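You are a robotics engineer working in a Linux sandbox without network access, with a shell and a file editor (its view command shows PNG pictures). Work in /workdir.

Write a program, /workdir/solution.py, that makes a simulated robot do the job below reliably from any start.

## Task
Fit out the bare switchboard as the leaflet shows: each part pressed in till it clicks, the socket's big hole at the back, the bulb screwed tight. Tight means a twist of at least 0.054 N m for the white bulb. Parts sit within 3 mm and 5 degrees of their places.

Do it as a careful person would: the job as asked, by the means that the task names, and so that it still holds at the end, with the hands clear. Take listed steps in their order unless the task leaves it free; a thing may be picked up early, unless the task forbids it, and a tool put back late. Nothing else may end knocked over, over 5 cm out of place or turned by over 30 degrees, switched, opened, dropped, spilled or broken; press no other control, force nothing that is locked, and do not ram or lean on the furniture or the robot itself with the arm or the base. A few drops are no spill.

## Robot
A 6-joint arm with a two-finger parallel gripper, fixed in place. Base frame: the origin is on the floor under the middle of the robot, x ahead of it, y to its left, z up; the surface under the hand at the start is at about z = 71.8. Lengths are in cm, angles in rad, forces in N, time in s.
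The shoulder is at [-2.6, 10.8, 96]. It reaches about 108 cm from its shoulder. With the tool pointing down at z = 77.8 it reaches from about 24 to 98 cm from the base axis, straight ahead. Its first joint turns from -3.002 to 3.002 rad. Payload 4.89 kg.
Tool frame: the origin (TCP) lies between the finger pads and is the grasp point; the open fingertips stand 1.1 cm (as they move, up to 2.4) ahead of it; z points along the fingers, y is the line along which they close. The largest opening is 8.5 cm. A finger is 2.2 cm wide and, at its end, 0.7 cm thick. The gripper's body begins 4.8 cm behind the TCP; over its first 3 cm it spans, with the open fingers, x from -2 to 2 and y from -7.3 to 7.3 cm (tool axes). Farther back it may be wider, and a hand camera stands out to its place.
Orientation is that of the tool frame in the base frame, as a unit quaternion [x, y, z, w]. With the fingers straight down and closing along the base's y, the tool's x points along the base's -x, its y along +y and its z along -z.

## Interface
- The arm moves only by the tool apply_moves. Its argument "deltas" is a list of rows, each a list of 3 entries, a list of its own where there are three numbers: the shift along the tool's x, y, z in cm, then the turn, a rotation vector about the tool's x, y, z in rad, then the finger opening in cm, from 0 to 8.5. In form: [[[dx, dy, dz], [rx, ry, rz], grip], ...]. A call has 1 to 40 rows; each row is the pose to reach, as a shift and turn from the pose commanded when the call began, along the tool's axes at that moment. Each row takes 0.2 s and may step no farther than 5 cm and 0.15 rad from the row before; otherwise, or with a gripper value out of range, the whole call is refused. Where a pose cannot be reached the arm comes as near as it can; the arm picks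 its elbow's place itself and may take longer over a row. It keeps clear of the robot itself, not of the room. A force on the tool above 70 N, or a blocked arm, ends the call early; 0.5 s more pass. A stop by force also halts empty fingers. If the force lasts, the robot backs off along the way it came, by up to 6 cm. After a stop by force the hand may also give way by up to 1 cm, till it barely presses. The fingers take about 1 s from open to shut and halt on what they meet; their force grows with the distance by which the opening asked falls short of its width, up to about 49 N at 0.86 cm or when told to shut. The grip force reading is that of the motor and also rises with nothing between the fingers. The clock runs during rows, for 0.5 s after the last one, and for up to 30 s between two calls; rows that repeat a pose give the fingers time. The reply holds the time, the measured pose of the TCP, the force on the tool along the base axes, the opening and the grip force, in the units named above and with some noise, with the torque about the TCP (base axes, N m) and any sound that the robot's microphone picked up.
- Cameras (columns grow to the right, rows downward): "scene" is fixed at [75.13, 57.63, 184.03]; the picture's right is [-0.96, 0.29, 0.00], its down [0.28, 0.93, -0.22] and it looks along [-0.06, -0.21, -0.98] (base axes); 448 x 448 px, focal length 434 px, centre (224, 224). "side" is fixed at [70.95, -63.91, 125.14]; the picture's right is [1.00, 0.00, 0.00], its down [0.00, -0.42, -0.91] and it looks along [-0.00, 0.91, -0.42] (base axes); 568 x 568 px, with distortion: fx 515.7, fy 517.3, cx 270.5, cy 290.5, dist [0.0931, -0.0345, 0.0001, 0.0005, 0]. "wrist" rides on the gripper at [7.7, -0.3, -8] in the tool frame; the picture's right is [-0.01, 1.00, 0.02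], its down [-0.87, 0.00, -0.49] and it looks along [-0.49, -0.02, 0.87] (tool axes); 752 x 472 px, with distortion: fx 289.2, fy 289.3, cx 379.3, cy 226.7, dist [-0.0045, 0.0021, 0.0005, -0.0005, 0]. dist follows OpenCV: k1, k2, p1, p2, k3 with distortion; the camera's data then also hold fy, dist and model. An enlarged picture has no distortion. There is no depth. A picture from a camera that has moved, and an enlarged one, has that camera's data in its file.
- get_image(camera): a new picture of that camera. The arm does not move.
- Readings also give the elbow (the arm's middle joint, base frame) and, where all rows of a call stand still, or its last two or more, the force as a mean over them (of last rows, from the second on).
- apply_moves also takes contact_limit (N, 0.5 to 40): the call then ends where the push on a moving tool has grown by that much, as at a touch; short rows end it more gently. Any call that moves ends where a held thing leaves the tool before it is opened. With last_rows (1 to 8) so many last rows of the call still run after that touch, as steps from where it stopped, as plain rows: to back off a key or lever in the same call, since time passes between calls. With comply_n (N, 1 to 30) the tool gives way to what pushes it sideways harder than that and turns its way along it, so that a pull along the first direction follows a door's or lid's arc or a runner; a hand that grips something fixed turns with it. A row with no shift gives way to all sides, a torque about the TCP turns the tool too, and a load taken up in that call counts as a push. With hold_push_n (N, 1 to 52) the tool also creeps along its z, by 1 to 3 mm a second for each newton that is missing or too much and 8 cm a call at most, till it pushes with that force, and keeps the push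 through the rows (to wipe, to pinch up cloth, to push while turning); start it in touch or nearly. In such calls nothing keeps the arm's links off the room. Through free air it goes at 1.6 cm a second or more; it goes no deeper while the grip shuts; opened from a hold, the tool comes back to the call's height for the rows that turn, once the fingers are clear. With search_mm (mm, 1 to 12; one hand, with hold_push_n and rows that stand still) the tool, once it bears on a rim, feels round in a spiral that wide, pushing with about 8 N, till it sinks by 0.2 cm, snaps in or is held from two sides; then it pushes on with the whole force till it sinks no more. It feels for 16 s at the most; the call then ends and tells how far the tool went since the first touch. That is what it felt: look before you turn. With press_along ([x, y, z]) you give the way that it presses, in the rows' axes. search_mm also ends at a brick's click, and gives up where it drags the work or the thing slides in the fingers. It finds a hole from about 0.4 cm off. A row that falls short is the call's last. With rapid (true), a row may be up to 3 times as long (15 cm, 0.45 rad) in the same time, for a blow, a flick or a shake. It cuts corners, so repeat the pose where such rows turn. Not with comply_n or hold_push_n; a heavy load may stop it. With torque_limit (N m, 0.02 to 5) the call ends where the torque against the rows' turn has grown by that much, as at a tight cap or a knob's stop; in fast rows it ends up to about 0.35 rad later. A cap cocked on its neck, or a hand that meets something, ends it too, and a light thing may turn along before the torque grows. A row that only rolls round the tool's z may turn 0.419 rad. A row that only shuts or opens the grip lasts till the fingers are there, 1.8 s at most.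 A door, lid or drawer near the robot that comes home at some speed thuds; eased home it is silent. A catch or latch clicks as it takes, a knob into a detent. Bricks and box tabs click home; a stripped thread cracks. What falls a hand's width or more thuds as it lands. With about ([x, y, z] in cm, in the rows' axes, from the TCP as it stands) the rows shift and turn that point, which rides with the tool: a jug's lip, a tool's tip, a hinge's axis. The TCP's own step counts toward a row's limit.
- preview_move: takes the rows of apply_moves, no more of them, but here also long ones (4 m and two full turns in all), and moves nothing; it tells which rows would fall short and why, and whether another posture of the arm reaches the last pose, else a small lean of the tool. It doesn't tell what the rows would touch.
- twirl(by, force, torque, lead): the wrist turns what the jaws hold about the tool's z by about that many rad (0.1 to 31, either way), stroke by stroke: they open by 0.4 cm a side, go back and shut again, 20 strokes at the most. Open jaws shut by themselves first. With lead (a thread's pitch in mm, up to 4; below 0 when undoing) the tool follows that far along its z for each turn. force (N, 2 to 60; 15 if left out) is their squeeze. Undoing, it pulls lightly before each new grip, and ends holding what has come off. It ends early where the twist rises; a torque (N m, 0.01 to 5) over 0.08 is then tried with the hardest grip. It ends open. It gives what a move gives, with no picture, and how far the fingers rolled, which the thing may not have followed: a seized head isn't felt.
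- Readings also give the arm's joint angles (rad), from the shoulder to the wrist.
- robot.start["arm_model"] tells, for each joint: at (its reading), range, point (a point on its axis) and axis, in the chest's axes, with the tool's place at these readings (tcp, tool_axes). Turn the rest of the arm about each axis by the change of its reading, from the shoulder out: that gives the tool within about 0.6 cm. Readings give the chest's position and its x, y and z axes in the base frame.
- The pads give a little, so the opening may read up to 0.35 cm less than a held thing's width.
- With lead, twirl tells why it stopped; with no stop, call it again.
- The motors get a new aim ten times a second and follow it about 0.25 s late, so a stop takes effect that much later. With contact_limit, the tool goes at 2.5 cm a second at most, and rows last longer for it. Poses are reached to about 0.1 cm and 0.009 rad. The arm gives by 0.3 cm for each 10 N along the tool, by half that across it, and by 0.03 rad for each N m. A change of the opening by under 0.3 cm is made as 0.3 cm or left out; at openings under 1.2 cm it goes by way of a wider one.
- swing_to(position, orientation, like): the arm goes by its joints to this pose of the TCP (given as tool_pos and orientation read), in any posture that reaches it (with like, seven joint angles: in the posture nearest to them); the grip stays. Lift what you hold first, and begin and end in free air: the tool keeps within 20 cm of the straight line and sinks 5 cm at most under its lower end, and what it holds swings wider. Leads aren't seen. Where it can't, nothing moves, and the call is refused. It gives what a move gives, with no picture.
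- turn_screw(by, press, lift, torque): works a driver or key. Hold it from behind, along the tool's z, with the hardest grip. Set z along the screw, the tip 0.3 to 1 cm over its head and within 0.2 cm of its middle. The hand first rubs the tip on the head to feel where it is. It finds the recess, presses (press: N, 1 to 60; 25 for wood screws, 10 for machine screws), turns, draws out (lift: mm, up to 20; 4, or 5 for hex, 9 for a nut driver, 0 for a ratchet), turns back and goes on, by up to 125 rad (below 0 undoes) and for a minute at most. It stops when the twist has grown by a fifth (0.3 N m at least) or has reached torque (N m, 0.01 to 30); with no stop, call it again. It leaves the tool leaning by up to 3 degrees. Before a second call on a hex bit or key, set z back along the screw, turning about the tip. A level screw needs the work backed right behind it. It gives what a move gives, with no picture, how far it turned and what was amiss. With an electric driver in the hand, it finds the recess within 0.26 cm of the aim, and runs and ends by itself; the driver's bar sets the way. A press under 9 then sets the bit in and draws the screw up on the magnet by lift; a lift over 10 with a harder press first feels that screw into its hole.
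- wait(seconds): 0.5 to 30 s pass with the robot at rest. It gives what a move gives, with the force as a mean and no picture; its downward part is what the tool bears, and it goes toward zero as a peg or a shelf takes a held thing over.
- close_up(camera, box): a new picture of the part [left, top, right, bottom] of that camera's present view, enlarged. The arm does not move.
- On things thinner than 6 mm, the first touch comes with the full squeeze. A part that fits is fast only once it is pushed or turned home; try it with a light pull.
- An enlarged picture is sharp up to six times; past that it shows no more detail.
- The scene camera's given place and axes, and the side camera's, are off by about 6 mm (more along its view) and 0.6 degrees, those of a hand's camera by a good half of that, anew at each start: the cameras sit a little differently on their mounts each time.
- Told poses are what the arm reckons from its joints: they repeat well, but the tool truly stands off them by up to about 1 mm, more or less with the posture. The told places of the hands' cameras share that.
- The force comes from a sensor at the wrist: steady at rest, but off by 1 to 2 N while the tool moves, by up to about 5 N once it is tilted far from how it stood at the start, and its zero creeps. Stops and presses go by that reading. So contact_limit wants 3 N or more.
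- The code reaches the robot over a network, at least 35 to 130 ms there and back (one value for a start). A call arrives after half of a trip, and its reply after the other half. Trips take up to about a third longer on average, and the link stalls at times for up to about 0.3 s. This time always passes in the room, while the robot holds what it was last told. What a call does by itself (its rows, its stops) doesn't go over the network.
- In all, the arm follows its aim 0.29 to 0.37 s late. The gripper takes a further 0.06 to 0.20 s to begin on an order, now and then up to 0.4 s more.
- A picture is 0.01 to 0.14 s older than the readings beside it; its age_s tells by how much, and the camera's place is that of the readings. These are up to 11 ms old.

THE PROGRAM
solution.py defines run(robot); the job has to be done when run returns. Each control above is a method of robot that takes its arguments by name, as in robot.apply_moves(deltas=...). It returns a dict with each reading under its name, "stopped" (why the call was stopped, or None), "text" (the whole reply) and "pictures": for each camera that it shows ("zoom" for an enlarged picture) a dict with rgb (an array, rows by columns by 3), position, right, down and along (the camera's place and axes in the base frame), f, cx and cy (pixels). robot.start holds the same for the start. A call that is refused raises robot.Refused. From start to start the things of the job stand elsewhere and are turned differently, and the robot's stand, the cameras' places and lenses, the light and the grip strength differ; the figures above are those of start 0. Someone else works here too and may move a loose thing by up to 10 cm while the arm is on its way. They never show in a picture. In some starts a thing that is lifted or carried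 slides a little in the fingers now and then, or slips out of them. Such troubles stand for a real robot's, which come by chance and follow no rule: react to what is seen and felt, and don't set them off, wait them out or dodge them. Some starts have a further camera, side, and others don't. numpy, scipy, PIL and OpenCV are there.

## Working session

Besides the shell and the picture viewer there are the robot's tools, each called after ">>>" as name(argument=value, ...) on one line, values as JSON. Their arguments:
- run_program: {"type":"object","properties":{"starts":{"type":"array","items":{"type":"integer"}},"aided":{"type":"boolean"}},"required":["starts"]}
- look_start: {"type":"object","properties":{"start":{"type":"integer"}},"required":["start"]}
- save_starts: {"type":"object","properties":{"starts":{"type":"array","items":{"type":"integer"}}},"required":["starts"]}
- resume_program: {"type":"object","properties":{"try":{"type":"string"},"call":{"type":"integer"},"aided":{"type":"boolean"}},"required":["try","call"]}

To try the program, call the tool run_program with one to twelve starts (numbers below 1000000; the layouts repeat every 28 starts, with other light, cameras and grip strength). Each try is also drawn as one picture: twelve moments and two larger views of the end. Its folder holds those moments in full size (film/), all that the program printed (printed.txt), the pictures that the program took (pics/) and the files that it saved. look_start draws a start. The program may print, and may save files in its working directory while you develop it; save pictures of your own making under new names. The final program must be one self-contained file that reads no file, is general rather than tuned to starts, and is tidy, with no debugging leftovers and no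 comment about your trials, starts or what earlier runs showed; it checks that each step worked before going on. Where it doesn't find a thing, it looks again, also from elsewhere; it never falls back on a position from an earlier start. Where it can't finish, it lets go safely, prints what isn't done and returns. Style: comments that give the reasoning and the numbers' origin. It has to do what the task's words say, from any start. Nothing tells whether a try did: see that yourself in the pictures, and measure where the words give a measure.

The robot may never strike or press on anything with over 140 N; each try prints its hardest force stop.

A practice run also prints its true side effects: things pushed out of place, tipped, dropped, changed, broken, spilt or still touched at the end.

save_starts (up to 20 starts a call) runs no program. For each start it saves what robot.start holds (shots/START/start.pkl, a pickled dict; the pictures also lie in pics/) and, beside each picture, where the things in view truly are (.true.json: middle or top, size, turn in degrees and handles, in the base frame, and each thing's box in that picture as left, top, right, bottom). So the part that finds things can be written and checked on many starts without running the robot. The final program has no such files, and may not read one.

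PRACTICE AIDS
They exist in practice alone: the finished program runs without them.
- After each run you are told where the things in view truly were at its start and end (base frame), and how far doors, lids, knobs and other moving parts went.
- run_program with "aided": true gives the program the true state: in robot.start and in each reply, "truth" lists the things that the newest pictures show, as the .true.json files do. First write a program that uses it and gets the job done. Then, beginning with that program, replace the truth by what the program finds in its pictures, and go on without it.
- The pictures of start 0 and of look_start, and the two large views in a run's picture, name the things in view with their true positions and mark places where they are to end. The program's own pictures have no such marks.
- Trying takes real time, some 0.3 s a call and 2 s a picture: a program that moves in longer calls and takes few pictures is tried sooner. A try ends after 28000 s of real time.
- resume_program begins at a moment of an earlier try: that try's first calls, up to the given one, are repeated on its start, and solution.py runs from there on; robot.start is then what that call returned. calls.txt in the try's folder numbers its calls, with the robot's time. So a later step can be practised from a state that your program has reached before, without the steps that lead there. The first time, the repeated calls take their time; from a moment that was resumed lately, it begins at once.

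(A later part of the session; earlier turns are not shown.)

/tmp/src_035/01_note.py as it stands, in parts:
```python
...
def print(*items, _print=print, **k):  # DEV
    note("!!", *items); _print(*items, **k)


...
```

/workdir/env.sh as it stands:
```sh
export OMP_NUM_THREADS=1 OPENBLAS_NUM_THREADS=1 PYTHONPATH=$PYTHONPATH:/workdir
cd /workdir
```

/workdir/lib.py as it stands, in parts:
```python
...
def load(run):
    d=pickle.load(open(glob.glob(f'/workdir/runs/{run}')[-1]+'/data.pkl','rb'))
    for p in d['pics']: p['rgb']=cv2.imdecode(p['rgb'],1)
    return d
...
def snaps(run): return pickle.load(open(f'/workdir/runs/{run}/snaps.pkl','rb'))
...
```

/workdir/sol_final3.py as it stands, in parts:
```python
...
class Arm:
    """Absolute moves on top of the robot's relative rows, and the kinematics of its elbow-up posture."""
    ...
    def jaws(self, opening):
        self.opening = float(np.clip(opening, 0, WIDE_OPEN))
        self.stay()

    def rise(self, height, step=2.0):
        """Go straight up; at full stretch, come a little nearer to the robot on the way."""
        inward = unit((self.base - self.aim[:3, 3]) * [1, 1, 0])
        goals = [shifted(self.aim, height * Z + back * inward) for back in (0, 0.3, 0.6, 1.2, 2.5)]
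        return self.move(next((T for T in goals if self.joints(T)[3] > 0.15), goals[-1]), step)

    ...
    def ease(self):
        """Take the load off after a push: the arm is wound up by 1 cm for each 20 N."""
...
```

```bash
cd /workdir && . ./env.sh && for a in "022_start140 77" "031_start363 80" "033_start398 428"; do set -- $a; echo == $1; awk -v n=$2 '$1>=n-22 && $1<=n+12' runs/$1/log.txt | cut -c1-150; done; grep -H -B3 -A6 "stop:.*force" runs/03[0-8]*/log.txt | cut -c1-190 | head -90
```

```text
== 022_start140
55     board 0.95 [ 0.02  0.01 -0.01]
58     touch 1.25 [0.05 0.  ] 0.01
59     light push 0.89
60     push 20 0.41 [-4.83 -3.06 16.66] None
61     stop: stopped in row 3: the force on the tool passed its limit at 70 N (the readings are from after the stop); the c
61     heard: snap 106.0
61     push 30 0.03 [-11.25  -4.13  45.23] stopped in row 3: the force on the tool passed its limit at 70 N (the readings are from after the stop); th
77     board 0.9 [ 0.01  0.05 -0.  ]
77     seated 0.9 [ 0.   -0.    0.32] [-0.  0. -0.]
77 !! Trying again: the bulb holder is not home yet.
81     board 0.92 [-0.09 -0.05 -0.  ]
85     seen [('bulb holder', 0.91, 0)] 1
88     board 0.91 [ 0.08  0.07 -0.01]
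88     last look 0.93 [-0.    0.02  0.03]
== 031_start363
58     grip 3.12 3.12 16.7 [-0.03  0.11  0.96]
59     weight -0.91
61     held 0.81 0.81 [0.02 0.01 0.  ] [-0.  0. -0.]
63     held 0.9 0.9 [ 0.  0. -0.] [-0.  0. -0.]
64     board 0.97 [ 0.02 -0.03  0.01]
67     touch 0.99 [-0.02 -0.01] 0.03
68     push 20 0.48 [-2.67 -1.26 13.91] None
69     stop: stopped in row 3: the force on the tool passed its limit at 70 N (the readings are from after the stop); the c
69     heard: snap 139.3
69     push 28 0.06 [-6.17 -2.8  24.68] stopped in row 3: the force on the tool passed its limit at 70 N (the readings are from after the stop); the c
80     board 0.87 [-0.03  0.03  0.02]
80     seated 0.97 [-0.01 -0.02  0.21] [ 0. -0. -0.]
80 == socket 152.3 43.64
84     seen [('adaptor', 0.94, 0), ('socket', 0.91, 0)] 7
84     plan True 0.14 [0. 0.] 5.03 6.23
86     last look 0.99 [-0.03 -0.02  0.  ]
89     grip 5.03 4.99 16.6 [0.55 0.02 0.3 ]
90     weight -1.3
92     held 0.92 0.92 [ 0.    0.01 -0.01] [-0.1  0.1  0.2]
== 033_start398
406 tray 0.88 [51.95 65.55 72.12] -0.77
408 tray 0.83 [52.02 65.6  72.09] -0.77
409     held 0.35 0.67 [0.06 0.03 0.21] [-0.  -0.   0.2]
411     held 0.57 0.57 [0. 0. 0.] [-0. -0.  0.]
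412     board 0.94 [ 0.   -0.02  0.03]
415     touch 1.35 [0.02 0.01] 5.99
416     light push 1.34
417     stop: stopped in row 5: it sank and bears again, or is held from two sides; the commanded pose is now the measured o
417     search 0.83 [0.09 0.09] stopped in row 5: it sank and bears again, or is held from two sides; the commanded pose is now the measured one
418     heard: snap 740.7
418     push 20 0.39 [-3.98 -2.19 15.05] None
428     board 0.9 [ 0.01  0.01 -0.  ]
428     seated 0.69 [0.03 0.08 0.29] [-0. -0. -0.]
428 == knob 752.4 98.89
432     seen [('knob', 0.97, 0)] 3
432     plan True 0.19 [0. 0.] 3.01 4.21
434     last look 0.99 [0.01 0.03 0.  ]
437     grip 3.01 3.01 16.6 [-0.54  0.73  0.31]
438     weight -0.67
440     held 0.96 0.96 [ 0.   -0.05 -0.  ] [ 0.  0. -0.]
runs/030_start343/log.txt-81     board 0.99 [ 0.03 -0.03  0.02]
runs/030_start343/log.txt-84     touch 1.14 [ 0.01 -0.01] 5.97
runs/030_start343/log.txt-85     push 20 0.51 [-4.08 -1.92 12.24] None
runs/030_start343/log.txt:86     stop: stopped in row 4: the force on the tool passed its limit at 70 N (the readings are from after the stop); the c
runs/030_start343/log.txt-86     heard: snap 171.3
runs/030_start343/log.txt-86     push 28 0.03 [-7.69 -3.69 24.48] stopped in row 4: the force on the tool passed its limit at 70 N (the readings are from after the stop); the commanded pose 
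runs/030_start343/log.txt-97     board 0.85 [0.02 0.04 0.03]
runs/030_start343/log.txt-97     seated 0.96 [-0.01 -0.    0.19] [ 0. -0.  0.]
runs/030_start343/log.txt-97 == socket 183.4 50.58
runs/030_start343/log.txt-101     seen [('socket', 0.97, 0), ('regulator', 0.92, 0)] 11
--
runs/031_start351/log.txt-606     push 28 0.47 [-3.33  0.82 27.11] None
runs/031_start351/log.txt-607     push 32 0.37 [-2.58  0.12 31.17] None
runs/031_start351/log.txt-608     push 36 0.36 [-2.18  0.22 36.24] None
runs/031_start351/log.txt:609     stop: stopped in row 5: the force on the tool passed its limit at 87 N (the readings are from after the stop); the c
runs/031_start351/log.txt-609     heard: snap 943.9
runs/031_start351/log.txt-609     push 40 0.04 [-3.14  0.21 40.23] stopped in row 5: the force on the tool passed its limit at 87 N (the readings are from after the stop); the commanded pose
runs/031_start351/log.txt-610     pressed 0.0 0.0
runs/031_start351/log.txt-617     board 0.8 [ 0.02  0.   -0.01]
runs/031_start351/log.txt-617     seated 0.94 [0.01 0.01 0.  ] [ 0. -0. -0.]
runs/031_start351/log.txt-617 == bulb 953.5 97.87
--
runs/031_start352/log.txt-355     grip 4.26 4.25 15.6 [-0.36  0.16  1.15]
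runs/031_start352/log.txt-357     push 20 0.25 [-3.87 -1.05 13.98] None
runs/031_start352/log.txt-358     push 28 0.16 [-5.13 -0.38 26.07] None
runs/031_start352/log.txt:359     stop: stopped in row 3: the force on the tool passed its limit at 70 N (the readings are from after the stop); the c
runs/031_start352/log.txt-359     heard: snap 556.2
runs/031_start352/log.txt-359     push 32 -0.2 [-3.79 -1.77 27.04] stopped in row 3: the force on the tool passed its limit at 70 N (the readings are from after the stop); the commanded pose
runs/031_start352/log.txt-369     board 0.89 [-0.03 -0.1  -0.02]
runs/031_start352/log.txt-369     seated 0.94 [ 0.02 -0.03  0.11] [ 0.01 -0.   -0.  ]
runs/031_start352/log.txt-369 == red switch 567.8 65.51
runs/031_start352/log.txt-373     seen [('knob', 0.96, 0), ('red switch', 0.95, 0)] 3
--
runs/031_start363/log.txt-64     board 0.97 [ 0.02 -0.03  0.01]
runs/031_start363/log.txt-67     touch 0.99 [-0.02 -0.01] 0.03
runs/031_start363/log.txt-68     push 20 0.48 [-2.67 -1.26 13.91] None
runs/031_start363/log.txt:69     stop: stopped in row 3: the force on the tool passed its limit at 70 N (the readings are from after the stop); the c
runs/031_start363/log.txt-69     heard: snap 139.3
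runs/031_start363/log.txt-69     push 28 0.06 [-6.17 -2.8  24.68] stopped in row 3: the force on the tool passed its limit at 70 N (the readings are from after the stop); the commanded pose 
runs/031_start363/log.txt-80     board 0.87 [-0.03  0.03  0.02]
runs/031_start363/log.txt-80     seated 0.97 [-0.01 -0.02  0.21] [ 0. -0. -0.]
runs/031_start363/log.txt-80 == socket 152.3 43.64
runs/031_start363/log.txt-84     seen [('adaptor', 0.94, 0), ('socket', 0.91, 0)] 7
--
runs/033_start393/log.txt-63     board 0.97 [ 0.02  0.   -0.01]
runs/033_start393/log.txt-66     touch 1.05 [0.02 0.02] 0.02
runs/033_start393/log.txt-67     push 20 0.45 [-3.66 -2.31 14.23] None
runs/033_start393/log.txt:68     stop: stopped in row 3: the force on the tool passed its limit at 70 N (the readings are from after the stop); the c
runs/033_start393/log.txt-68     heard: snap 149.1
runs/033_start393/log.txt-68     push 28 0.04 [-5.54 -3.01 20.71] stopped in row 3: the force on the tool passed its limit at 70 N (the readings are from after the stop); the commanded pose 
runs/033_start393/log.txt-79     board 0.87 [0.   0.05 0.  ]
runs/033_start393/log.txt-79     seated 0.93 [-0.   -0.01  0.15] [-0.  0. -0.]
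runs/033_start393/log.txt-79 == socket 161.9 55.24
runs/033_start393/log.txt-83     seen [('socket', 0.95, 0), ('adaptor', 0.97, 0)] 7
--
runs/033_start408/log.txt-75     touch 1.08 [ 0.02 -0.02] 0.07
runs/033_start408/log.txt-76     light push 0.97
runs/033_start408/log.txt-77     push 20 0.52 [-3.46 -2.83 16.02] None
runs/033_start408/log.txt:78     stop: stopped in row 4: the force on the tool passed its limit at 70 N (the readings are from after the stop); the c
runs/033_start408/log.txt-78     heard: snap 177.9
runs/033_start408/log.txt-78     push 28 0.05 [-3.49 -1.57 24.01] stopped in row 4: the force on the tool passed its limit at 70 N (the readings are from after the stop); the commanded pose 
runs/033_start408/log.txt-90     board 0.88 [-0.03  0.07  0.03]
runs/033_start408/log.txt-90     seated 0.97 [-0.01 -0.01  0.16] [ 0. -0.  0.]
runs/033_start408/log.txt-90 == socket 193.4 64.51
runs/033_start408/log.txt-94     seen [('socket', 0.93, 14), ('white switch', 0.92, 0)] 9
--
runs/033_start409/log.txt-75     touch 1.03 [ 0.02 -0.02] 0.01
runs/033_start409/log.txt-76     light push 0.92
runs/033_start409/log.txt-77     push 20 0.48 [-3.29 -1.24 16.11] None
runs/033_start409/log.txt:78     stop: stopped in row 5: the force on the tool passed its limit at 70 N (the readings are from after the stop); the c
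runs/033_start409/log.txt-78     heard: snap 172.1
runs/033_start409/log.txt-78     push 28 0.02 [-2.42 -0.59 24.55] stopped in row 5: the force on the tool passed its limit at 70 N (the readings are from after the stop); the commanded pose 
runs/033_start409/log.txt-91     board 0.85 [-0.    0.08 -0.02]
runs/033_start409/log.txt-91     seated 0.91 [ 0.   -0.01  0.12] [-0.  0. -0.]
runs/033_start409/log.txt-91 == socket 187.6 66.24
runs/033_start409/log.txt-95     seen [('socket', 0.82, 13)] 7
--
runs/035_start440/log.txt-77     touch 1.02 [-0.02 -0.01] 0.05
runs/035_start440/log.txt-78     light push 0.93
runs/035_start440/log.txt-79     push 20 0.48 [-3.46 -3.   15.23] None
runs/035_start440/log.txt:80     stop: stopped in row 5: the force on the tool passed its limit at 70 N (the readings are from after the stop); the c
runs/035_start440/log.txt-80     heard: snap 177.3
runs/035_start440/log.txt-80     push 28 0.01 [-5.79 -4.53 24.23] stopped in row 5: the force on the tool passed its limit at 70 N (the readings are from after the stop); the commanded pose 
runs/035_start440/log.txt-92     board 0.84 [-0.03  0.08 -0.01]
runs/035_start440/log.txt-92     seated 0.86 [ 0.02 -0.    0.12] [-0. -0. -0.]
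runs/035_start440/log.txt-92 == socket 194.1 57.35
runs/035_start440/log.txt-96     seen [('socket', 0.94, 0)] 6
--
runs/038_start464/log.txt-69     light push 0.9
runs/038_start464/log.txt-70     push 20 0.48 [-2.83 -2.07 15.42] None
```

```bash
cd /workdir && . ./env.sh && cp solution.py /tmp/sol_keep.py && cmp solution.py sol_final3.py && cat >> solution.py <<'E'


def run(robot):
    print(robot.start["text"])
    import pickle
    robot.start.setdefault("arm_model", None)
    arm = Arm(robot)
    arm.opening = 0.0
    call = arm.call
    def loud(name, **k):
        r = call(name, **k); print("CALL", k["deltas"][-1], "->", r["tool_pos"], r["contact_force"], r.get("mean force"), r["grip_width"], r["stopped"], [l for l in r["text"].splitlines() if l.startswith("heard")]); return r
    arm.call = loud
    arm.ease(); arm.ease(); arm.jaws(arm.width + 0.7); arm.rise(2, 0.7)
E
```

```text
(no output)
```

>>> resume_program(try="039_start481", call=71)

```text
start 481: the program ran to its end; ended at 174 s after 11 calls; force stops 1, the hardest at 70 N; side effects: the hand isn't clear of sb holder; picture: runs/040_start481/film.png
truly, at the start (base frame, cm): bare switchboard middle [74.7, 42.6, 74.3], turned -47.0 degrees; bulb holder middle [35.3, 53.8, 75.2], turned 41.0 degrees; three-pin module middle [40.2, 76.4, 74.6], turned 170.0 degrees; china fuse base middle [48.4, 55.0, 74.4], turned 114.0 degrees; pilot lamp middle [41.2, 53.0, 74.5], turned 154.0 degrees; white switch middle [34.2, 61.9, 74.5], turned -7.0 degrees; white switch middle [44.6, 49.0, 74.5], turned 106.0 degrees; fan regulator middle [43.1, 60.5, 74.8], turned -135.0 degrees; red switch middle [55.1, 50.2, 74.5], turned 89.0 degrees; china fuse carrier middle [53.4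, 62.9, 74.7], turned 142.0 degrees; regulator knob middle [51.5, 43.0, 74.0], turned -121.0 degrees; blue adaptor middle [41.2, 68.2, 74.9], turned -38.0 degrees; white bulb middle [54.9, 71.2, 74.1], turned 176.0 degrees
truly, at the end (base frame, cm): bare switchboard middle [74.7, 42.8, 74.3], turned -47.0 degrees; bulb holder middle [71.2, 51.7, 77.3], turned 41.0 degrees; three-pin module middle [40.2, 76.4, 74.6], turned 170.0 degrees; china fuse base middle [48.4, 55.0, 74.4], turned 114.0 degrees; pilot lamp middle [41.2, 53.0, 74.5], turned 154.0 degrees; white switch middle [34.2, 61.9, 74.5], turned -7.0 degrees; white switch middle [44.6, 49.0, 74.5], turned 106.0 degrees; fan regulator middle [43.1, 60.5, 74.8], turned -135.0 degrees; red switch middle [55.1, 50.2, 74.5], turned 89.0 degrees; china fuse carrier middle [53.4, 62.9, 74.7], turned 142.0 degrees; regulator knob middle [51.5, 43.0, 74.0], turned -121.0 degrees; blue adaptor middle [41.2, 68.2, 74.9], turned -38.0 degrees; white bulb middle [54.9, 71.2, 74.1], turned 176.0 degrees; eggshell half middle [85.3, 53.2, 73.4], turned -122.0 degrees; eggshell half middle [84.6, 60.1, 73.4], turned 30.0 degrees; eggshell half middle [81.7, 63.9, 73.4], turned 160.0 degrees
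truly, parts that move: power key slides from 0 (shut) to 2 (open) mm: -0 at the start, -0 to -0 on the way, -0 at the end; matchbox tray slides from 0 (shut) to 35 (open) mm: 0 at the start, 0 to 0 on the way, 0 at the end
time: 157.5
tool_pos: [71.07, 51.38, 79.87]
orientation: [-0.249, 0.969, 0.0, 0.001]
contact_force: [-1.7, -2.1, 2.2]
mean force: [-10.42, -3.36, 58.54]
ft_torque: [0.02, 0.27, 0.0]
grip_width: 3.12
grasp_force: 54.4
joint angles: [0.506, 0.995, 0.0, 0.972, 1.969, 1.571, 0.003]
elbow: [36.82, 17.89, 119.09]
joints allow a turn about the tool's z of: [2.967, -2.967]
chest position: [-0.02, -0.02, 95.99]
chest axes: [[1.0, 0.0, 0.0001], [0.0, 1.0, 0.0001], [-0.0001, -0.0001, 1.0]]
heard: snap
stops so far: 1, the hardest at 70 N
stopped in row 3: the force on the tool passed its limit at 70 N (the readings are from after the stop); the commanded pose is now the measured one
CALL [[-0.0047, -0.0012, -2.4392], [0.0, 0.0, 0.0], 0.0] -> [71.13, 51.4, 82.09] [-0.2, -0.4, -12.3] [0.09, -1.32, -11.4] 3.12 None []
CALL [[0.0009, 0.0002, 0.475], [0.0, 0.0, 0.0], 0.0] -> [71.08, 51.56, 81.81] [-1.1, 2.3, -8.6] [-0.99, 1.99, -9.06] 3.12 None []
CALL [[0.0007, 0.0002, 0.3775], [0.0, 0.0, 0.0], 0.0] -> [71.07, 51.5, 81.43] [-0.9, 3.2, -7.9] [-1.07, 3.12, -7.93] 3.12 None []
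CALL [[0.0006, 0.0002, 0.3304], [0.0, 0.0, 0.0], 0.0] -> [71.09, 51.53, 81.13] [-1.1, 2.9, -7.6] [-1.3, 3.34, -7.63] 3.12 None []
CALL [[0.0006, 0.0002, 0.3179], [0.0, 0.0, 0.0], 0.0] -> [71.14, 51.56, 80.88] [-2.0, 3.6, -6.2] [-1.87, 3.68, -6.48] 3.12 None []
CALL [[0.0024, -0.0005, 0.27], [0.0, 0.0, 0.0], 0.0] -> [71.13, 51.57, 80.66] [-2.0, 3.5, -6.5] [-1.9, 3.38, -6.34] 3.12 None []
CALL [[0.0023, -0.0005, 0.2642], [0.0, 0.0, 0.0], 0.0] -> [71.14, 51.57, 80.43] [-2.0, 3.9, -6.3] [-1.81, 3.73, -6.23] 3.12 None []
CALL [[0.0023, -0.0005, 0.2596], [0.0, 0.0, 0.0], 0.0] -> [71.16, 51.59, 80.15] [-2.2, 3.7, -4.5] [-2.37, 3.79, -5.0] 3.12 None []
CALL [[0.0018, -0.0004, 0.2083], [0.0, 0.0, 0.0], 0.0] -> [71.17, 51.59, 80.15] [-3.6, 2.6, -1.6] [-3.43, 2.74, -1.74] 3.12 None []
CALL [[0.0, 0.0, 0.0], [0.0, 0.0, 0.0], 3.8200000000000003] -> [71.18, 51.6, 80.17] [-0.2, 0.1, 0.4] [-0.37, 0.18, -1.11] 3.85 None []
CALL [[-0.0175, 0.0038, -1.9999], [0.0, 0.0, 0.0], 3.8200000000000003] -> [71.14, 51.45, 81.72] [-0.3, 0.1, -0.1] None 3.85 None []
```

```bash
cd /workdir && . ./env.sh && cp sol_final3.py solution.py && cat > exp/z3.py <<'E'
import glob,pickle,numpy as np,collections
np.set_printoptions(precision=1,suppress=True,linewidth=200)
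rows=[];K=[]
for f in sorted(glob.glob('runs/03[0358]*/snaps.pkl')):
    S=pickle.load(open(f,'rb'))
    for n,d in S.items():
        if 'heard: snap' in d['reply']['text']:
            r=d['reply']; seq=[(r['contact_force'][2],r.get('mean force',[0,0,np.nan])[2])]; lifts=[]; m=n+1
            while m in S and S[m]['call'][0]=='apply_moves' and len(S[m]['call'][1]['deltas'])==3 and S[m]['call'][1]['deltas'][0]==S[m]['call'][1]['deltas'][2]:
                q=S[m]['reply']; seq.append((q['contact_force'][2],q['mean force'][2])); lifts.append(-S[m]['call'][1]['deltas'][0][0][2]); m+=1
            name=d['held'][0] if d['held'] else 'tips'
            if len(seq)>1:
                rows.append((f.split('/')[1],n,name,bool(r['stopped']),seq,lifts))
                if seq[1][1]>2 and not r['stopped']: K.append((seq[0][0]-seq[1][1])/lifts[0])
print(len(rows),np.percentile(K,[0,1,10,50,90,99,100]))
mins=np.array([min(s[1] for s in r[4][1:]) for r in rows]); print(np.percentile(mins,[0,1,5,10,25,50,75]))
for r,m in sorted(zip(rows,mins),key=lambda i:i[1])[:30]: print(r[:4],np.array(r[4][0]),np.array([s[1] for s in r[4][1:]]),np.round(r[5],2))
print()
for r in rows[:14]: print(r[:4],np.array(r[4][0]),np.array([s[1] for s in r[4][1:]]),np.round(r[5],2))
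E
python3 exp/z3.py
```

```text
Traceback (most recent call last):
  File "/workdir/exp/z3.py", line 10, in <module>
    q=S[m]['reply']; seq.append((q['contact_force'][2],q['mean force'][2])); lifts.append(-S[m]['call'][1]['deltas'][0][0][2]); m+=1
                                                       ~^^^^^^^^^^^^^^
KeyError: 'mean force'
```

```bash
cd /workdir && . ./env.sh && cmp solution.py sol_final3.py && sed -i "s/q\['mean force'\]\[2\]/q.get('mean force',q['contact_force'])[2]/" exp/z3.py && python3 exp/z3.py
```

```text
463 [10.3 13.2 15.4 17.6 19.8 21.5 24. ]
[-9.1 -7.5 -1.2 -0.5  0.2  0.8  1.5]
('030_start343', 86, 'bulb holder', True) [ 1.6 24.4] [-9.1 -8.4 -5.7  1.4] [ 1.  -0.4 -0.3 -0.2]
('033_start393', 68, 'bulb holder', True) [ 0.9 20.1] [-7.9 -6.5 -6.3  0.5] [ 0.9 -0.3 -0.2 -0.2]
('035_start440', 80, 'bulb holder', True) [ 0.8 24. ] [-7.8 -6.2 -5.8 -3.4 -1.3] [ 1.  -0.3 -0.2 -0.2 -0.1]
('033_start408', 78, 'bulb holder', True) [ 1.7 23.5] [-7.5 -5.9 -6.  -4.1 -1.6] [ 1.  -0.3 -0.2 -0.2 -0.1]
('038_start464', 72, 'bulb holder', True) [ 1.3 26.2] [-7.5 -5.5 -5.  -5.6 -1.8] [ 1.1 -0.3 -0.2 -0.2 -0.2]
('033_start409', 78, 'bulb holder', True) [ 1.8 24.1] [-7.4 -5.4 -5.  -4.7 -3.2  1.6] [ 1.  -0.3 -0.2 -0.2 -0.2 -0.1]
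('038_start461', 129, 'socket', False) [20.4 28.7] [-3.6 -3.2] [ 1.2 -0.1]
('038_start462', 91, 'bulb holder', False) [10.7 11.4] [ 2.5 -2.3] [0.5 0.1]
('033_start403', 91, 'socket', False) [26.9 22.6] [11.3  2.2 -2.3] [0.9 0.5 0.1]
('030_start341', 279, 'regulator', False) [11.  11.2] [ 3.3 -2.2] [0.5 0.1]
('033_start398', 418, 'fuse carrier', False) [17.1 13.8] [ 7.6  2.5 -2. ] [0.6 0.4 0.2]
('033_start403', 404, 'fuse carrier', False) [17.7 14.1] [ 7.5  2.2 -2. ] [0.6 0.3 0.1]
('033_start403', 59, 'bulb holder', False) [11.8 10.9] [ 3.4  1.9 -1.8] [0.5 0.2 0.1]
('033_start392', 59, 'bulb holder', False) [12.6 12.7] [ 2.9 -1.8] [0.5 0.1]
('033_start400', 123, 'fuse base', False) [13.5 11.8] [ 5.9  2.1 -1.5] [0.5 0.3 0.1]
('033_start395', 176, 'fuse base', False) [11.7 11.4] [ 4.1  2.7 -1.4] [0.5 0.2 0.1]
('030_start340', 125, 'fuse base', False) [13.4 10.2] [ 5.7  2.5 -1.4] [0.5 0.3 0.1]
('033_start419', 130, 'fuse base', False) [13.2 11.5] [ 3.3 -1.4] [0.5 0.2]
('030_start344', 62, 'bulb holder', False) [27.3 23.5] [11.8  3.  -1.3] [1.  0.5 0.1]
('033_start393', 475, 'adaptor', False) [28.1 27.6] [ 6.1  2.3 -1.3] [1.2 0.3 0.1]
('030_start336', 114, 'socket', False) [18.9 23.9] [ 2.7 -1.3] [1.  0.1]
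('038_start459', 104, 'socket', False) [10.7 13.3] [ 4.9 -1.3] [0.6 0.2]
('038_start460', 451, 'fuse carrier', False) [17.1 14.6] [ 6.9  3.1 -1.3] [0.6 0.3 0.1]
('030_start342', 124, 'fuse base', False) [15.3 12.1] [ 5.9  2.4 -1.2] [0.5 0.3 0.1]
('033_start408', 291, 'tips', False) [29.4 30.5] [ 7.7 -1.1] [1.3 0.3]
('038_start461', 425, 'fuse carrier', False) [15.8 11.8] [ 6.5  2.4 -1.1] [0.5 0.3 0.1]
('033_start408', 407, 'fuse carrier', False) [18.7 14.6] [ 8.8  2.3 -1.1] [0.6 0.4 0.1]
('033_start392', 120, 'fuse base', False) [14.8 12.7] [ 5.6 -1.1] [0.5 0.2]
('030_start353', 414, 'fuse carrier', False) [17.4 14.1] [ 7.2  3.2 -1. ] [0.6 0.3 0.1]
('033_start408', 376, 'tips', False) [35.8 34.7] [12.1  2.3 -1. ] [1.5 0.5 0.1]

('030_start336', 83, 'bulb holder', False) [29.1 27.6] [5.6 0.3] [1.2 0.2]
('030_start336', 114, 'socket', False) [18.9 23.9] [ 2.7 -1.3] [1.  0.1]
('030_start336', 143, 'fuse base', False) [16.8 12.9] [6.2 1.9] [0.6 0.3]
('030_start336', 204, 'pilot lamp', False) [27.3 23.7] [10.6  0.7] [1.  0.4]
('030_start336', 244, 'tips', False) [25. 26.] [ 4.2 -0.5] [1.1 0.2]
('030_start336', 286, 'tips', False) [30.1 27.9] [4.  0.2] [1.2 0.2]
('030_start336', 351, 'regulator', False) [20.1 22.7] [0.8] [1.]
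('030_start336', 390, 'tips', False) [18.8 16.6] [ 6.3 -0.2] [0.7 0.3]
('030_start336', 420, 'fuse carrier', False) [18.3 14.3] [6.5 0.7] [0.6 0.3]
('030_start336', 453, 'knob', False) [40.9 38.4] [ 8.6 -0.6] [1.6 0.4]
('030_start336', 524, 'adaptor', False) [24.7 29.1] [1.8] [1.2]
('030_start337', 68, 'bulb holder', False) [27.2 23.6] [10.2  1.6] [1.  0.4]
('030_start337', 99, 'socket', False) [27.6 22.2] [8.7 2.4] [0.9 0.4]
('030_start337', 128, 'fuse base', False) [ 9.5 10.6] [2.4] [0.4]
```

```bash
cd /workdir && . ./env.sh && cat > exp/z4.py <<'E'
import glob,pickle,numpy as np,sys
np.set_printoptions(precision=2,suppress=True,linewidth=200)
for a in sys.argv[1:]:
    run,lo,hi=a.split(':'); S=pickle.load(open(f'runs/{run}/snaps.pkl','rb')); print(run)
    for n in range(int(lo),int(hi)+1):
        r=S[n]['reply']; k=S[n]['call'][1]
        if 'deltas' in k: print(n,len(k['deltas']),np.array(k['deltas'][-1][0]),round(k['deltas'][-1][2],2),k.get('hold_push_n'),'->',r['tool_pos'],r['contact_force'],r['ft_torque'],r['grip_width'],[l for l in r['text'].splitlines() if l.startswith('heard')])
E
python3 exp/z4.py 031_start363:380:390 035_start424:455:468 033_start398:415:424 030_start336:448:458
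```

```text
031_start363
380 7 [ 0.03 -0.03  1.22] 0.0 None -> [68.11, 29.27, 80.43] [0.4, 0.2, 1.0] [-0.01, 0.07, 0.02] 2.69 []
381 5 [ 0.01 -0.01 -0.  ] 0.0 20 -> [68.12, 29.27, 80.4] [-4.4, -1.0, 18.1] [-0.08, 0.18, 0.01] 2.69 []
382 5 [ 0.08 -0.01 -0.  ] 0.0 28 -> [68.11, 29.26, 80.39] [-3.6, 0.4, 27.3] [-0.1, 0.2, 0.01] 2.75 []
383 5 [ 0.06  0.01 -0.  ] 0.0 32 -> [68.11, 29.26, 80.38] [-4.7, 0.3, 31.6] [-0.1, 0.21, 0.02] 2.75 []
384 5 [ 0.08  0.01 -0.  ] 0.0 36 -> [68.11, 29.28, 80.25] [-2.9, -1.1, 35.2] [-0.03, 0.19, 0.03] 2.75 []
385 5 [ 0.06 -0.01 -0.  ] 0.0 40 -> [68.08, 29.26, 80.09] [-1.7, -2.0, 39.6] [-0.03, 0.21, 0.08] 2.75 ['heard: snap']
386 3 [-0.02 -0.   -1.58] 0.0 None -> [68.06, 29.26, 80.11] [5.1, 1.1, 8.0] [0.01, 0.06, 0.05] 2.75 ['heard: pop']
387 3 [-0.   -0.   -0.34] 0.0 None -> [68.05, 29.25, 80.12] [7.1, 1.4, -0.6] [0.07, -0.02, 0.04] 2.75 []
388 2 [0. 0. 0.] 3.45 None -> [68.06, 29.26, 80.12] [0.6, -0.1, 0.7] [0.04, 0.08, 0.02] 3.47 ['heard: snap']
389 3 [-0.01 -0.   -2.  ] 3.45 None -> [67.83, 29.22, 82.07] [0.7, -0.5, -0.2] [0.1, 0.11, 0.0] 3.47 []
390 2 [-0.02 -0.   -3.  ] 3.45 None -> [67.81, 29.21, 85.07] [0.4, 0.5, 0.3] [-0.06, 0.05, 0.0] 3.47 []
035_start424
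455 7 [-0.03  0.03  1.22] 0.0 None -> [76.53, 34.2, 79.89] [-0.2, 0.3, 1.3] [-0.03, -0.01, 0.01] 2.56 []
456 5 [-0.  0.  0.] 0.0 20 -> [76.55, 34.22, 79.86] [-5.3, -1.4, 20.1] [-0.06, 0.15, 0.02] 2.56 []
457 5 [ 0.06 -0.   -0.  ] 0.0 28 -> [76.55, 34.23, 79.84] [-6.6, -2.8, 29.1] [-0.1, 0.1, 0.02] 2.56 []
458 5 [ 0.09 -0.02 -0.  ] 0.0 32 -> [76.57, 34.22, 79.82] [-6.8, -0.8, 30.6] [-0.02, 0.06, 0.02] 2.56 []
459 5 [ 0.1   0.01 -0.  ] 0.0 36 -> [76.58, 34.23, 79.77] [-4.8, -1.1, 34.5] [-0.02, 0.03, 0.02] 2.56 []
460 5 [ 0.07  0.   -0.  ] 0.0 40 -> [76.58, 34.23, 79.76] [-3.8, -1.4, 39.2] [-0.08, 0.05, 0.02] 2.56 []
461 5 [ 0.05 -0.01 -0.  ] 0.0 45 -> [76.57, 34.23, 79.76] [-1.7, 0.7, 46.1] [-0.08, 0.13, 0.01] 2.56 []
462 5 [ 0.01  0.01 -0.  ] 0.0 52 -> [76.57, 34.23, 79.73] [-3.3, 0.1, 51.1] [-0.08, 0.19, 0.04] 2.56 ['heard: snap']
463 3 [-0.03  0.   -2.09] 0.0 None -> [76.5, 34.21, 79.79] [3.6, 1.0, 14.2] [0.0, -0.15, 0.0] 2.56 ['heard: pop']
464 3 [-0.01  0.   -0.62] 0.0 None -> [76.5, 34.21, 79.81] [7.0, 2.1, 3.2] [0.0, -0.19, 0.0] 2.56 []
465 3 [-0.    0.   -0.11] 0.0 None -> [76.45, 34.21, 79.81] [5.3, 2.3, 1.2] [0.02, -0.12, 0.0] 2.56 []
466 2 [0. 0. 0.] 3.26 None -> [76.46, 34.22, 79.8] [-0.2, 0.1, 0.6] [-0.03, -0.03, 0.01] 3.28 []
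467 3 [-0.01 -0.   -2.  ] 3.26 None -> [76.24, 34.11, 81.7] [-0.1, 0.0, 0.3] [-0.01, -0.01, 0.0] 3.28 []
468 2 [-0.02 -0.   -3.  ] 3.26 None -> [76.24, 34.11, 84.72] [0.1, -0.2, -0.1] [0.01, 0.01, 0.0] 3.28 []
033_start398
415 8 [ 0.16 -0.01  1.4 ] 0.0 None -> [78.56, 48.01, 82.89] [0.6, -0.7, -0.6] [0.12, 0.06, 0.03] 1.57 []
416 5 [0. 0. 0.] 0.0 9 -> [78.55, 47.99, 82.88] [-2.0, -2.2, 7.8] [0.19, 0.12, 0.07] 1.57 []
417 5 [0. 0. 0.] 0.0 10 -> [78.63, 48.09, 82.37] [0.4, -1.8, 1.1] [0.19, 0.02, 0.04] 1.57 []
418 5 [ 0.01  0.01 -0.  ] 0.0 20 -> [78.58, 48.07, 81.93] [-5.8, -3.6, 17.1] [0.12, -0.06, -0.01] 1.54 ['heard: snap']
419 3 [-0.06 -0.02 -0.62] 0.0 None -> [78.58, 48.07, 81.93] [-2.8, -2.2, 6.9] [0.18, -0.15, -0.01] 1.54 []
420 3 [-0.04 -0.01 -0.37] 0.0 None -> [78.6, 48.08, 81.95] [-3.7, -2.6, 2.3] [0.15, -0.07, -0.01] 1.54 []
421 3 [-0.02 -0.   -0.16] 0.0 None -> [78.6, 48.08, 81.96] [-0.9, -1.5, -2.8] [0.21, -0.08, -0.01] 1.54 []
422 2 [0. 0. 0.] 2.24 None -> [78.61, 48.11, 82.06] [0.3, -0.7, -0.8] [0.1, 0.06, 0.01] 2.21 []
423 3 [-0.18 -0.05 -1.99] 2.24 None -> [78.65, 48.11, 84.07] [-0.1, -1.3, -1.0] [0.18, -0.02, 0.02] 2.21 []
424 2 [-0.27 -0.07 -2.99] 2.24 None -> [78.67, 48.11, 87.03] [-0.3, -1.4, -1.5] [0.21, -0.06, 0.02] 2.21 []
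030_start336
448 7 [-0.    0.01  1.2 ] 0.0 None -> [68.77, 33.14, 79.37] [-0.3, 0.2, 0.3] [-0.01, -0.05, -0.02] 2.6 []
449 5 [ 0.  0. -0.] 0.0 20 -> [68.81, 33.18, 79.34] [-5.9, -1.0, 20.5] [-0.04, 0.16, -0.02] 2.6 []
450 5 [0.07 0.   0.  ] 0.0 28 -> [68.81, 33.17, 79.33] [-6.4, -0.2, 26.9] [-0.01, 0.14, -0.02] 2.6 []
451 5 [0.09 0.02 0.  ] 0.0 32 -> [68.8, 33.17, 79.32] [-3.6, 0.5, 32.2] [-0.02, 0.1, -0.03] 2.6 []
452 5 [ 0.05  0.01 -0.  ] 0.0 36 -> [68.8, 33.17, 79.11] [-2.7, -0.8, 34.5] [-0.08, 0.01, 0.01] 2.6 []
453 5 [ 0.04 -0.   -0.  ] 0.0 40 -> [68.81, 33.15, 78.91] [-4.2, -1.4, 40.9] [-0.1, 0.15, 0.03] 2.57 ['heard: snap']
454 3 [-0.01 -0.   -1.6 ] 0.0 None -> [68.8, 33.15, 78.91] [5.0, 1.9, 7.4] [0.0, -0.16, 0.01] 2.57 []
455 3 [-0.   -0.   -0.36] 0.0 None -> [68.72, 33.14, 78.93] [6.0, 2.1, -1.0] [0.0, -0.17, -0.03] 2.57 []
456 2 [0. 0. 0.] 3.27 None -> [68.72, 33.14, 78.93] [0.2, 0.2, 0.2] [-0.04, 0.02, 0.0] 3.28 []
457 3 [-0.01 -0.   -2.  ] 3.27 None -> [68.52, 33.09, 80.88] [0.0, 0.3, -0.5] [-0.05, -0.01, -0.03] 3.28 []
458 2 [-0.01 -0.01 -3.  ] 3.27 None -> [68.54, 33.1, 83.9] [-0.2, 0.4, -0.9] [-0.06, -0.04, -0.03] 3.28 []
```

```bash
cd /workdir && . ./env.sh && cat runs/039_start474/printed.txt; awk '$2>560' runs/039_start474/calls.txt | awk '{printf "%s:%d:%s ", $1,$2,substr($4,1,1)}' | cut -c1-5200; echo; awk '$1>=77 && $1<=110' runs/022_start140/log.txt | cut -c1-120
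```

```text
Trying again: the hand met something over the fuse carrier.
Looking for the fuse carrier.
Looking for the fuse carrier.
Trying again: the fuse carrier is no longer where it was.
Looking for the fuse carrier.
Trying again: the fuse carrier is no longer where it was.
Looking for the fuse carrier.
Looking for the fuse carrier.
Trying again: the fuse carrier is no longer where it was.
Looking for the fuse carrier.
Trying again: the fuse carrier is no longer where it was.
Looking for the fuse carrier.
Trying again: the fuse carrier is no longer where it was.
Looking for the fuse carrier.
Looking for the fuse carrier.
Looking for the fuse carrier.
Looking for the adaptor.
Each part has clicked in, and the bulb is tight.
311:562:a 312:563:c 313:565:a 314:565:c 315:573:a 316:573:c 317:575:a 318:577:a 319:579:a 320:581:a 321:582:a 322:582:c 323:587:a 324:590:a 325:590:c 326:590:c 327:592:a 328:593:a 329:595:a 330:597:a 331:604:a 332:606:a 333:607:a 334:609:a 335:610:a 336:612:a 337:613:a 338:614:a 339:614:c 340:616:a 341:618:a 342:620:a 343:622:a 344:623:a 345:625:a 346:627:a 347:629:a 348:631:a 349:632:a 350:634:a 351:635:a 352:635:c 353:637:a 354:637:c 355:640:a 356:640:c 357:642:a 358:642:c 359:649:a 360:649:c 361:651:a 362:654:a 363:656:a 364:657:a 365:659:a 366:659:c 367:664:a 368:665:a 369:665:c 370:665:c 371:667:a 372:668:a 373:670:a 374:672:a 375:674:a 376:675:a 377:676:a 378:678:a 379:679:a 380:680:a 381:684:a 382:685:a 383:685:c 384:687:a 385:690:a 386:691:a 387:693:a 388:695:a 389:696:a 390:697:a 391:699:a 392:700:a 393:701:a 394:705:a 395:705:c 396:707:a 397:707:c 398:711:a 399:711:c 400:713:a 401:713:c 402:728:a 403:729:a 404:729:c 405:731:a 406:733:a 407:734:a 408:737:a 409:742:a 410:742:c 411:745:a 412:746:c 413:747:a 414:748:c 415:755:a 416:755:c 417:758:a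 418:758:c 419:760:a 420:760:c 421:792:a 422:793:c 423:795:a 424:795:c 425:822:a 426:822:c 427:825:a 428:825:c 429:828:a 430:828:c 431:830:a 432:831:c 433:833:a 434:833:c 435:840:a 436:840:c 437:842:a 438:842:c 439:851:a 440:852:c 441:854:a 442:854:c 443:876:a 444:876:c 445:878:a 446:878:c 447:911:a 448:911:c 449:913:a 450:915:a 451:918:a 452:918:c 453:921:a 454:921:c 455:923:a 456:923:c 457:934:a 458:934:c 459:937:a 460:937:c 461:939:a 462:939:c 463:971:a 464:971:c 465:973:a 466:974:c 467:998:a 468:998:c 469:999:a 470:1001:a 471:1005:a 472:1005:c 473:1008:a 474:1008:c 475:1010:a 476:1010:c 477:1020:a 478:1020:c 479:1023:a 480:1023:c 481:1025:a 482:1025:c 483:1057:a 484:1057:c 485:1059:a 486:1060:c 487:1083:a 488:1083:c 489:1087:a 490:1087:c 491:1090:a 492:1090:c 493:1092:a 494:1092:c 495:1095:a 496:1095:c 497:1101:a 498:1101:c 499:1103:a 500:1103:c 501:1112:a 502:1112:c 503:1114:a 504:1114:c 505:1132:a 506:1132:c 507:1134:a 508:1134:c 509:1169:a 510:1170:a 511:1170:c 512:1171:a 513:1173:a 514:1178:a 515:1178:c 516:1182:a 517:1182:c 518:1184:a 519:1184:c 520:1191:a 521:1191:c 522:1194:a 523:1194:c 524:1197:a 525:1197:c 526:1229:a 527:1229:c 528:1231:a 529:1231:c 530:1250:a 531:1250:c 532:1252:a 533:1252:c 534:1277:a 535:1277:c 536:1278:a 537:1280:a 538:1283:a 539:1283:c 540:1287:a 541:1287:c 542:1289:a 543:1289:c 544:1296:a 545:1296:c 546:1299:a 547:1299:c 548:1301:a 549:1302:c 550:1333:a 551:1334:c 552:1336:a 553:1336:c 554:1359:a 555:1359:c 556:1361:a 557:1363:a 558:1366:a 559:1366:c 560:1369:a 561:1369:c 562:1371:a 563:1371:c 564:1379:a 565:1379:c 566:1382:a 567:1382:c 568:1384:a 569:1384:c 570:1416:a 571:1416:c 572:1418:a 573:1418:c 574:1444:a 575:1444:c 576:1447:a 577:1447:c 578:1450:a 579:1450:c 580:1453:a 581:1453:c 582:1456:a 583:1456:c 584:1462:a 585:1462:c 586:1464:a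 587:1464:c 588:1473:a 589:1473:c 590:1475:a 591:1475:c 592:1490:a 593:1491:c 594:1493:a 595:1493:c 596:1526:a 597:1526:c 598:1529:a 599:1529:c 600:1532:a 601:1532:c 602:1537:a 603:1537:c 604:1539:a 605:1539:c 606:1571:a 607:1571:c 608:1573:a 609:1573:c 610:1599:a 611:1599:c 612:1601:a 613:1602:c 614:1622:a 615:1622:c 616:1624:a 617:1626:a 618:1628:a 619:1629:a 620:1631:a 621:1631:c 622:1636:a 623:1638:a 624:1638:c 625:1640:a 626:1642:a 627:1644:a 628:1645:a 629:1646:a 630:1650:a 631:1650:c 632:1652:a 633:1652:c 634:1654:a 635:1654:c 636:1656:a 637:1658:a 638:1660:a 639:1661:a 640:1663:a 641:1663:c 642:1668:a 643:1668:c 644:1668:c 645:1670:a 646:1672:a 647:1673:a 648:1675:a 649:1677:a 650:1679:a 651:1680:a 652:1681:a 653:1683:a 654:1684:a 655:1685:a 656:1687:a 657:1688:a 658:1688:c 659:1690:a 660:1690:c 661:1693:a 662:1694:c 663:1695:a 664:1696:c 665:1698:a 666:1698:c 667:1700:a 668:1703:a 669:1705:a 670:1706:a 671:1708:a 672:1708:c 673:1713:a 674:1713:c 675:1713:c 676:1715:a 677:1717:a 678:1719:a 679:1721:a 680:1723:a 681:1724:a 682:1726:a 683:1727:a 684:1728:a 685:1730:a 686:1731:a 687:1733:a 688:1733:c 689:1734:a 690:1735:c 691:1737:a 692:1737:c 693:1740:a 694:1740:c 695:1742:a 696:1742:c 697:1749:a 698:1749:c 699:1751:a 700:1751:c 701:1761:a 702:1761:c 703:1763:a 704:1765:a 705:1766:a 706:1768:a 707:1769:a 708:1769:c 709:1775:a 710:1777:a 711:1777:c 712:1777:c 713:1779:a 714:1781:a 715:1782:a 716:1784:a 717:1786:a 718:1787:a 719:1789:a 720:1791:a 721:1792:a 722:1794:a 723:1796:a 724:1797:a 725:1798:a 726:1800:a 727:1801:a 728:1802:a 729:1807:a 730:1807:c 731:1810:a 732:1810:c 733:1813:a 734:1813:c 735:1815:a 736:1815:c 737:1820:a 738:1820:c 739:1821:a 740:1824:a 741:1826:a 742:1827:a 743:1829:a 744:1829:c 745:1834:a 746:1836:a 747:1836:c 748:1836:c 749:1838:a 750:1839:a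 751:1842:a 752:1844:a 753:1845:a 754:1846:a 755:1851:a 756:1852:a 757:1852:c 758:1854:a 759:1905:t 760:1918:t 761:1920:a 762:1922:a 763:1923:a 764:1924:c 765:1925:a 766:1926:c 767:1927:a 768:1930:a 

77     board 0.9 [ 0.01  0.05 -0.  ]
77     seated 0.9 [ 0.   -0.    0.32] [-0.  0. -0.]
77 !! Trying again: the bulb holder is not home yet.
81     board 0.92 [-0.09 -0.05 -0.  ]
85     seen [('bulb holder', 0.91, 0)] 1
88     board 0.91 [ 0.08  0.07 -0.01]
88     last look 0.93 [-0.    0.02  0.03]
91     push 20 0.02 [-4.53 -1.83 16.76] None
92     push 30 0.01 [-8.05 -3.44 29.62] None
93     push 40 -0.0 [-6.03 -2.36 39.36] None
94     push 52 -0.01 [-7.28 -2.48 51.62] None
97     pressed 1.78 1.76
105     board 0.89 [ 0.03 -0.02 -0.  ]
105     seated 0.9 [ 0.01 -0.    0.  ] [0. 0. 0.]
105 == socket 162.2 23.03
109     seen [('socket', 0.95, 0)] 1
109     plan True 0.5 [0. 0.] 4.67 5.87
```

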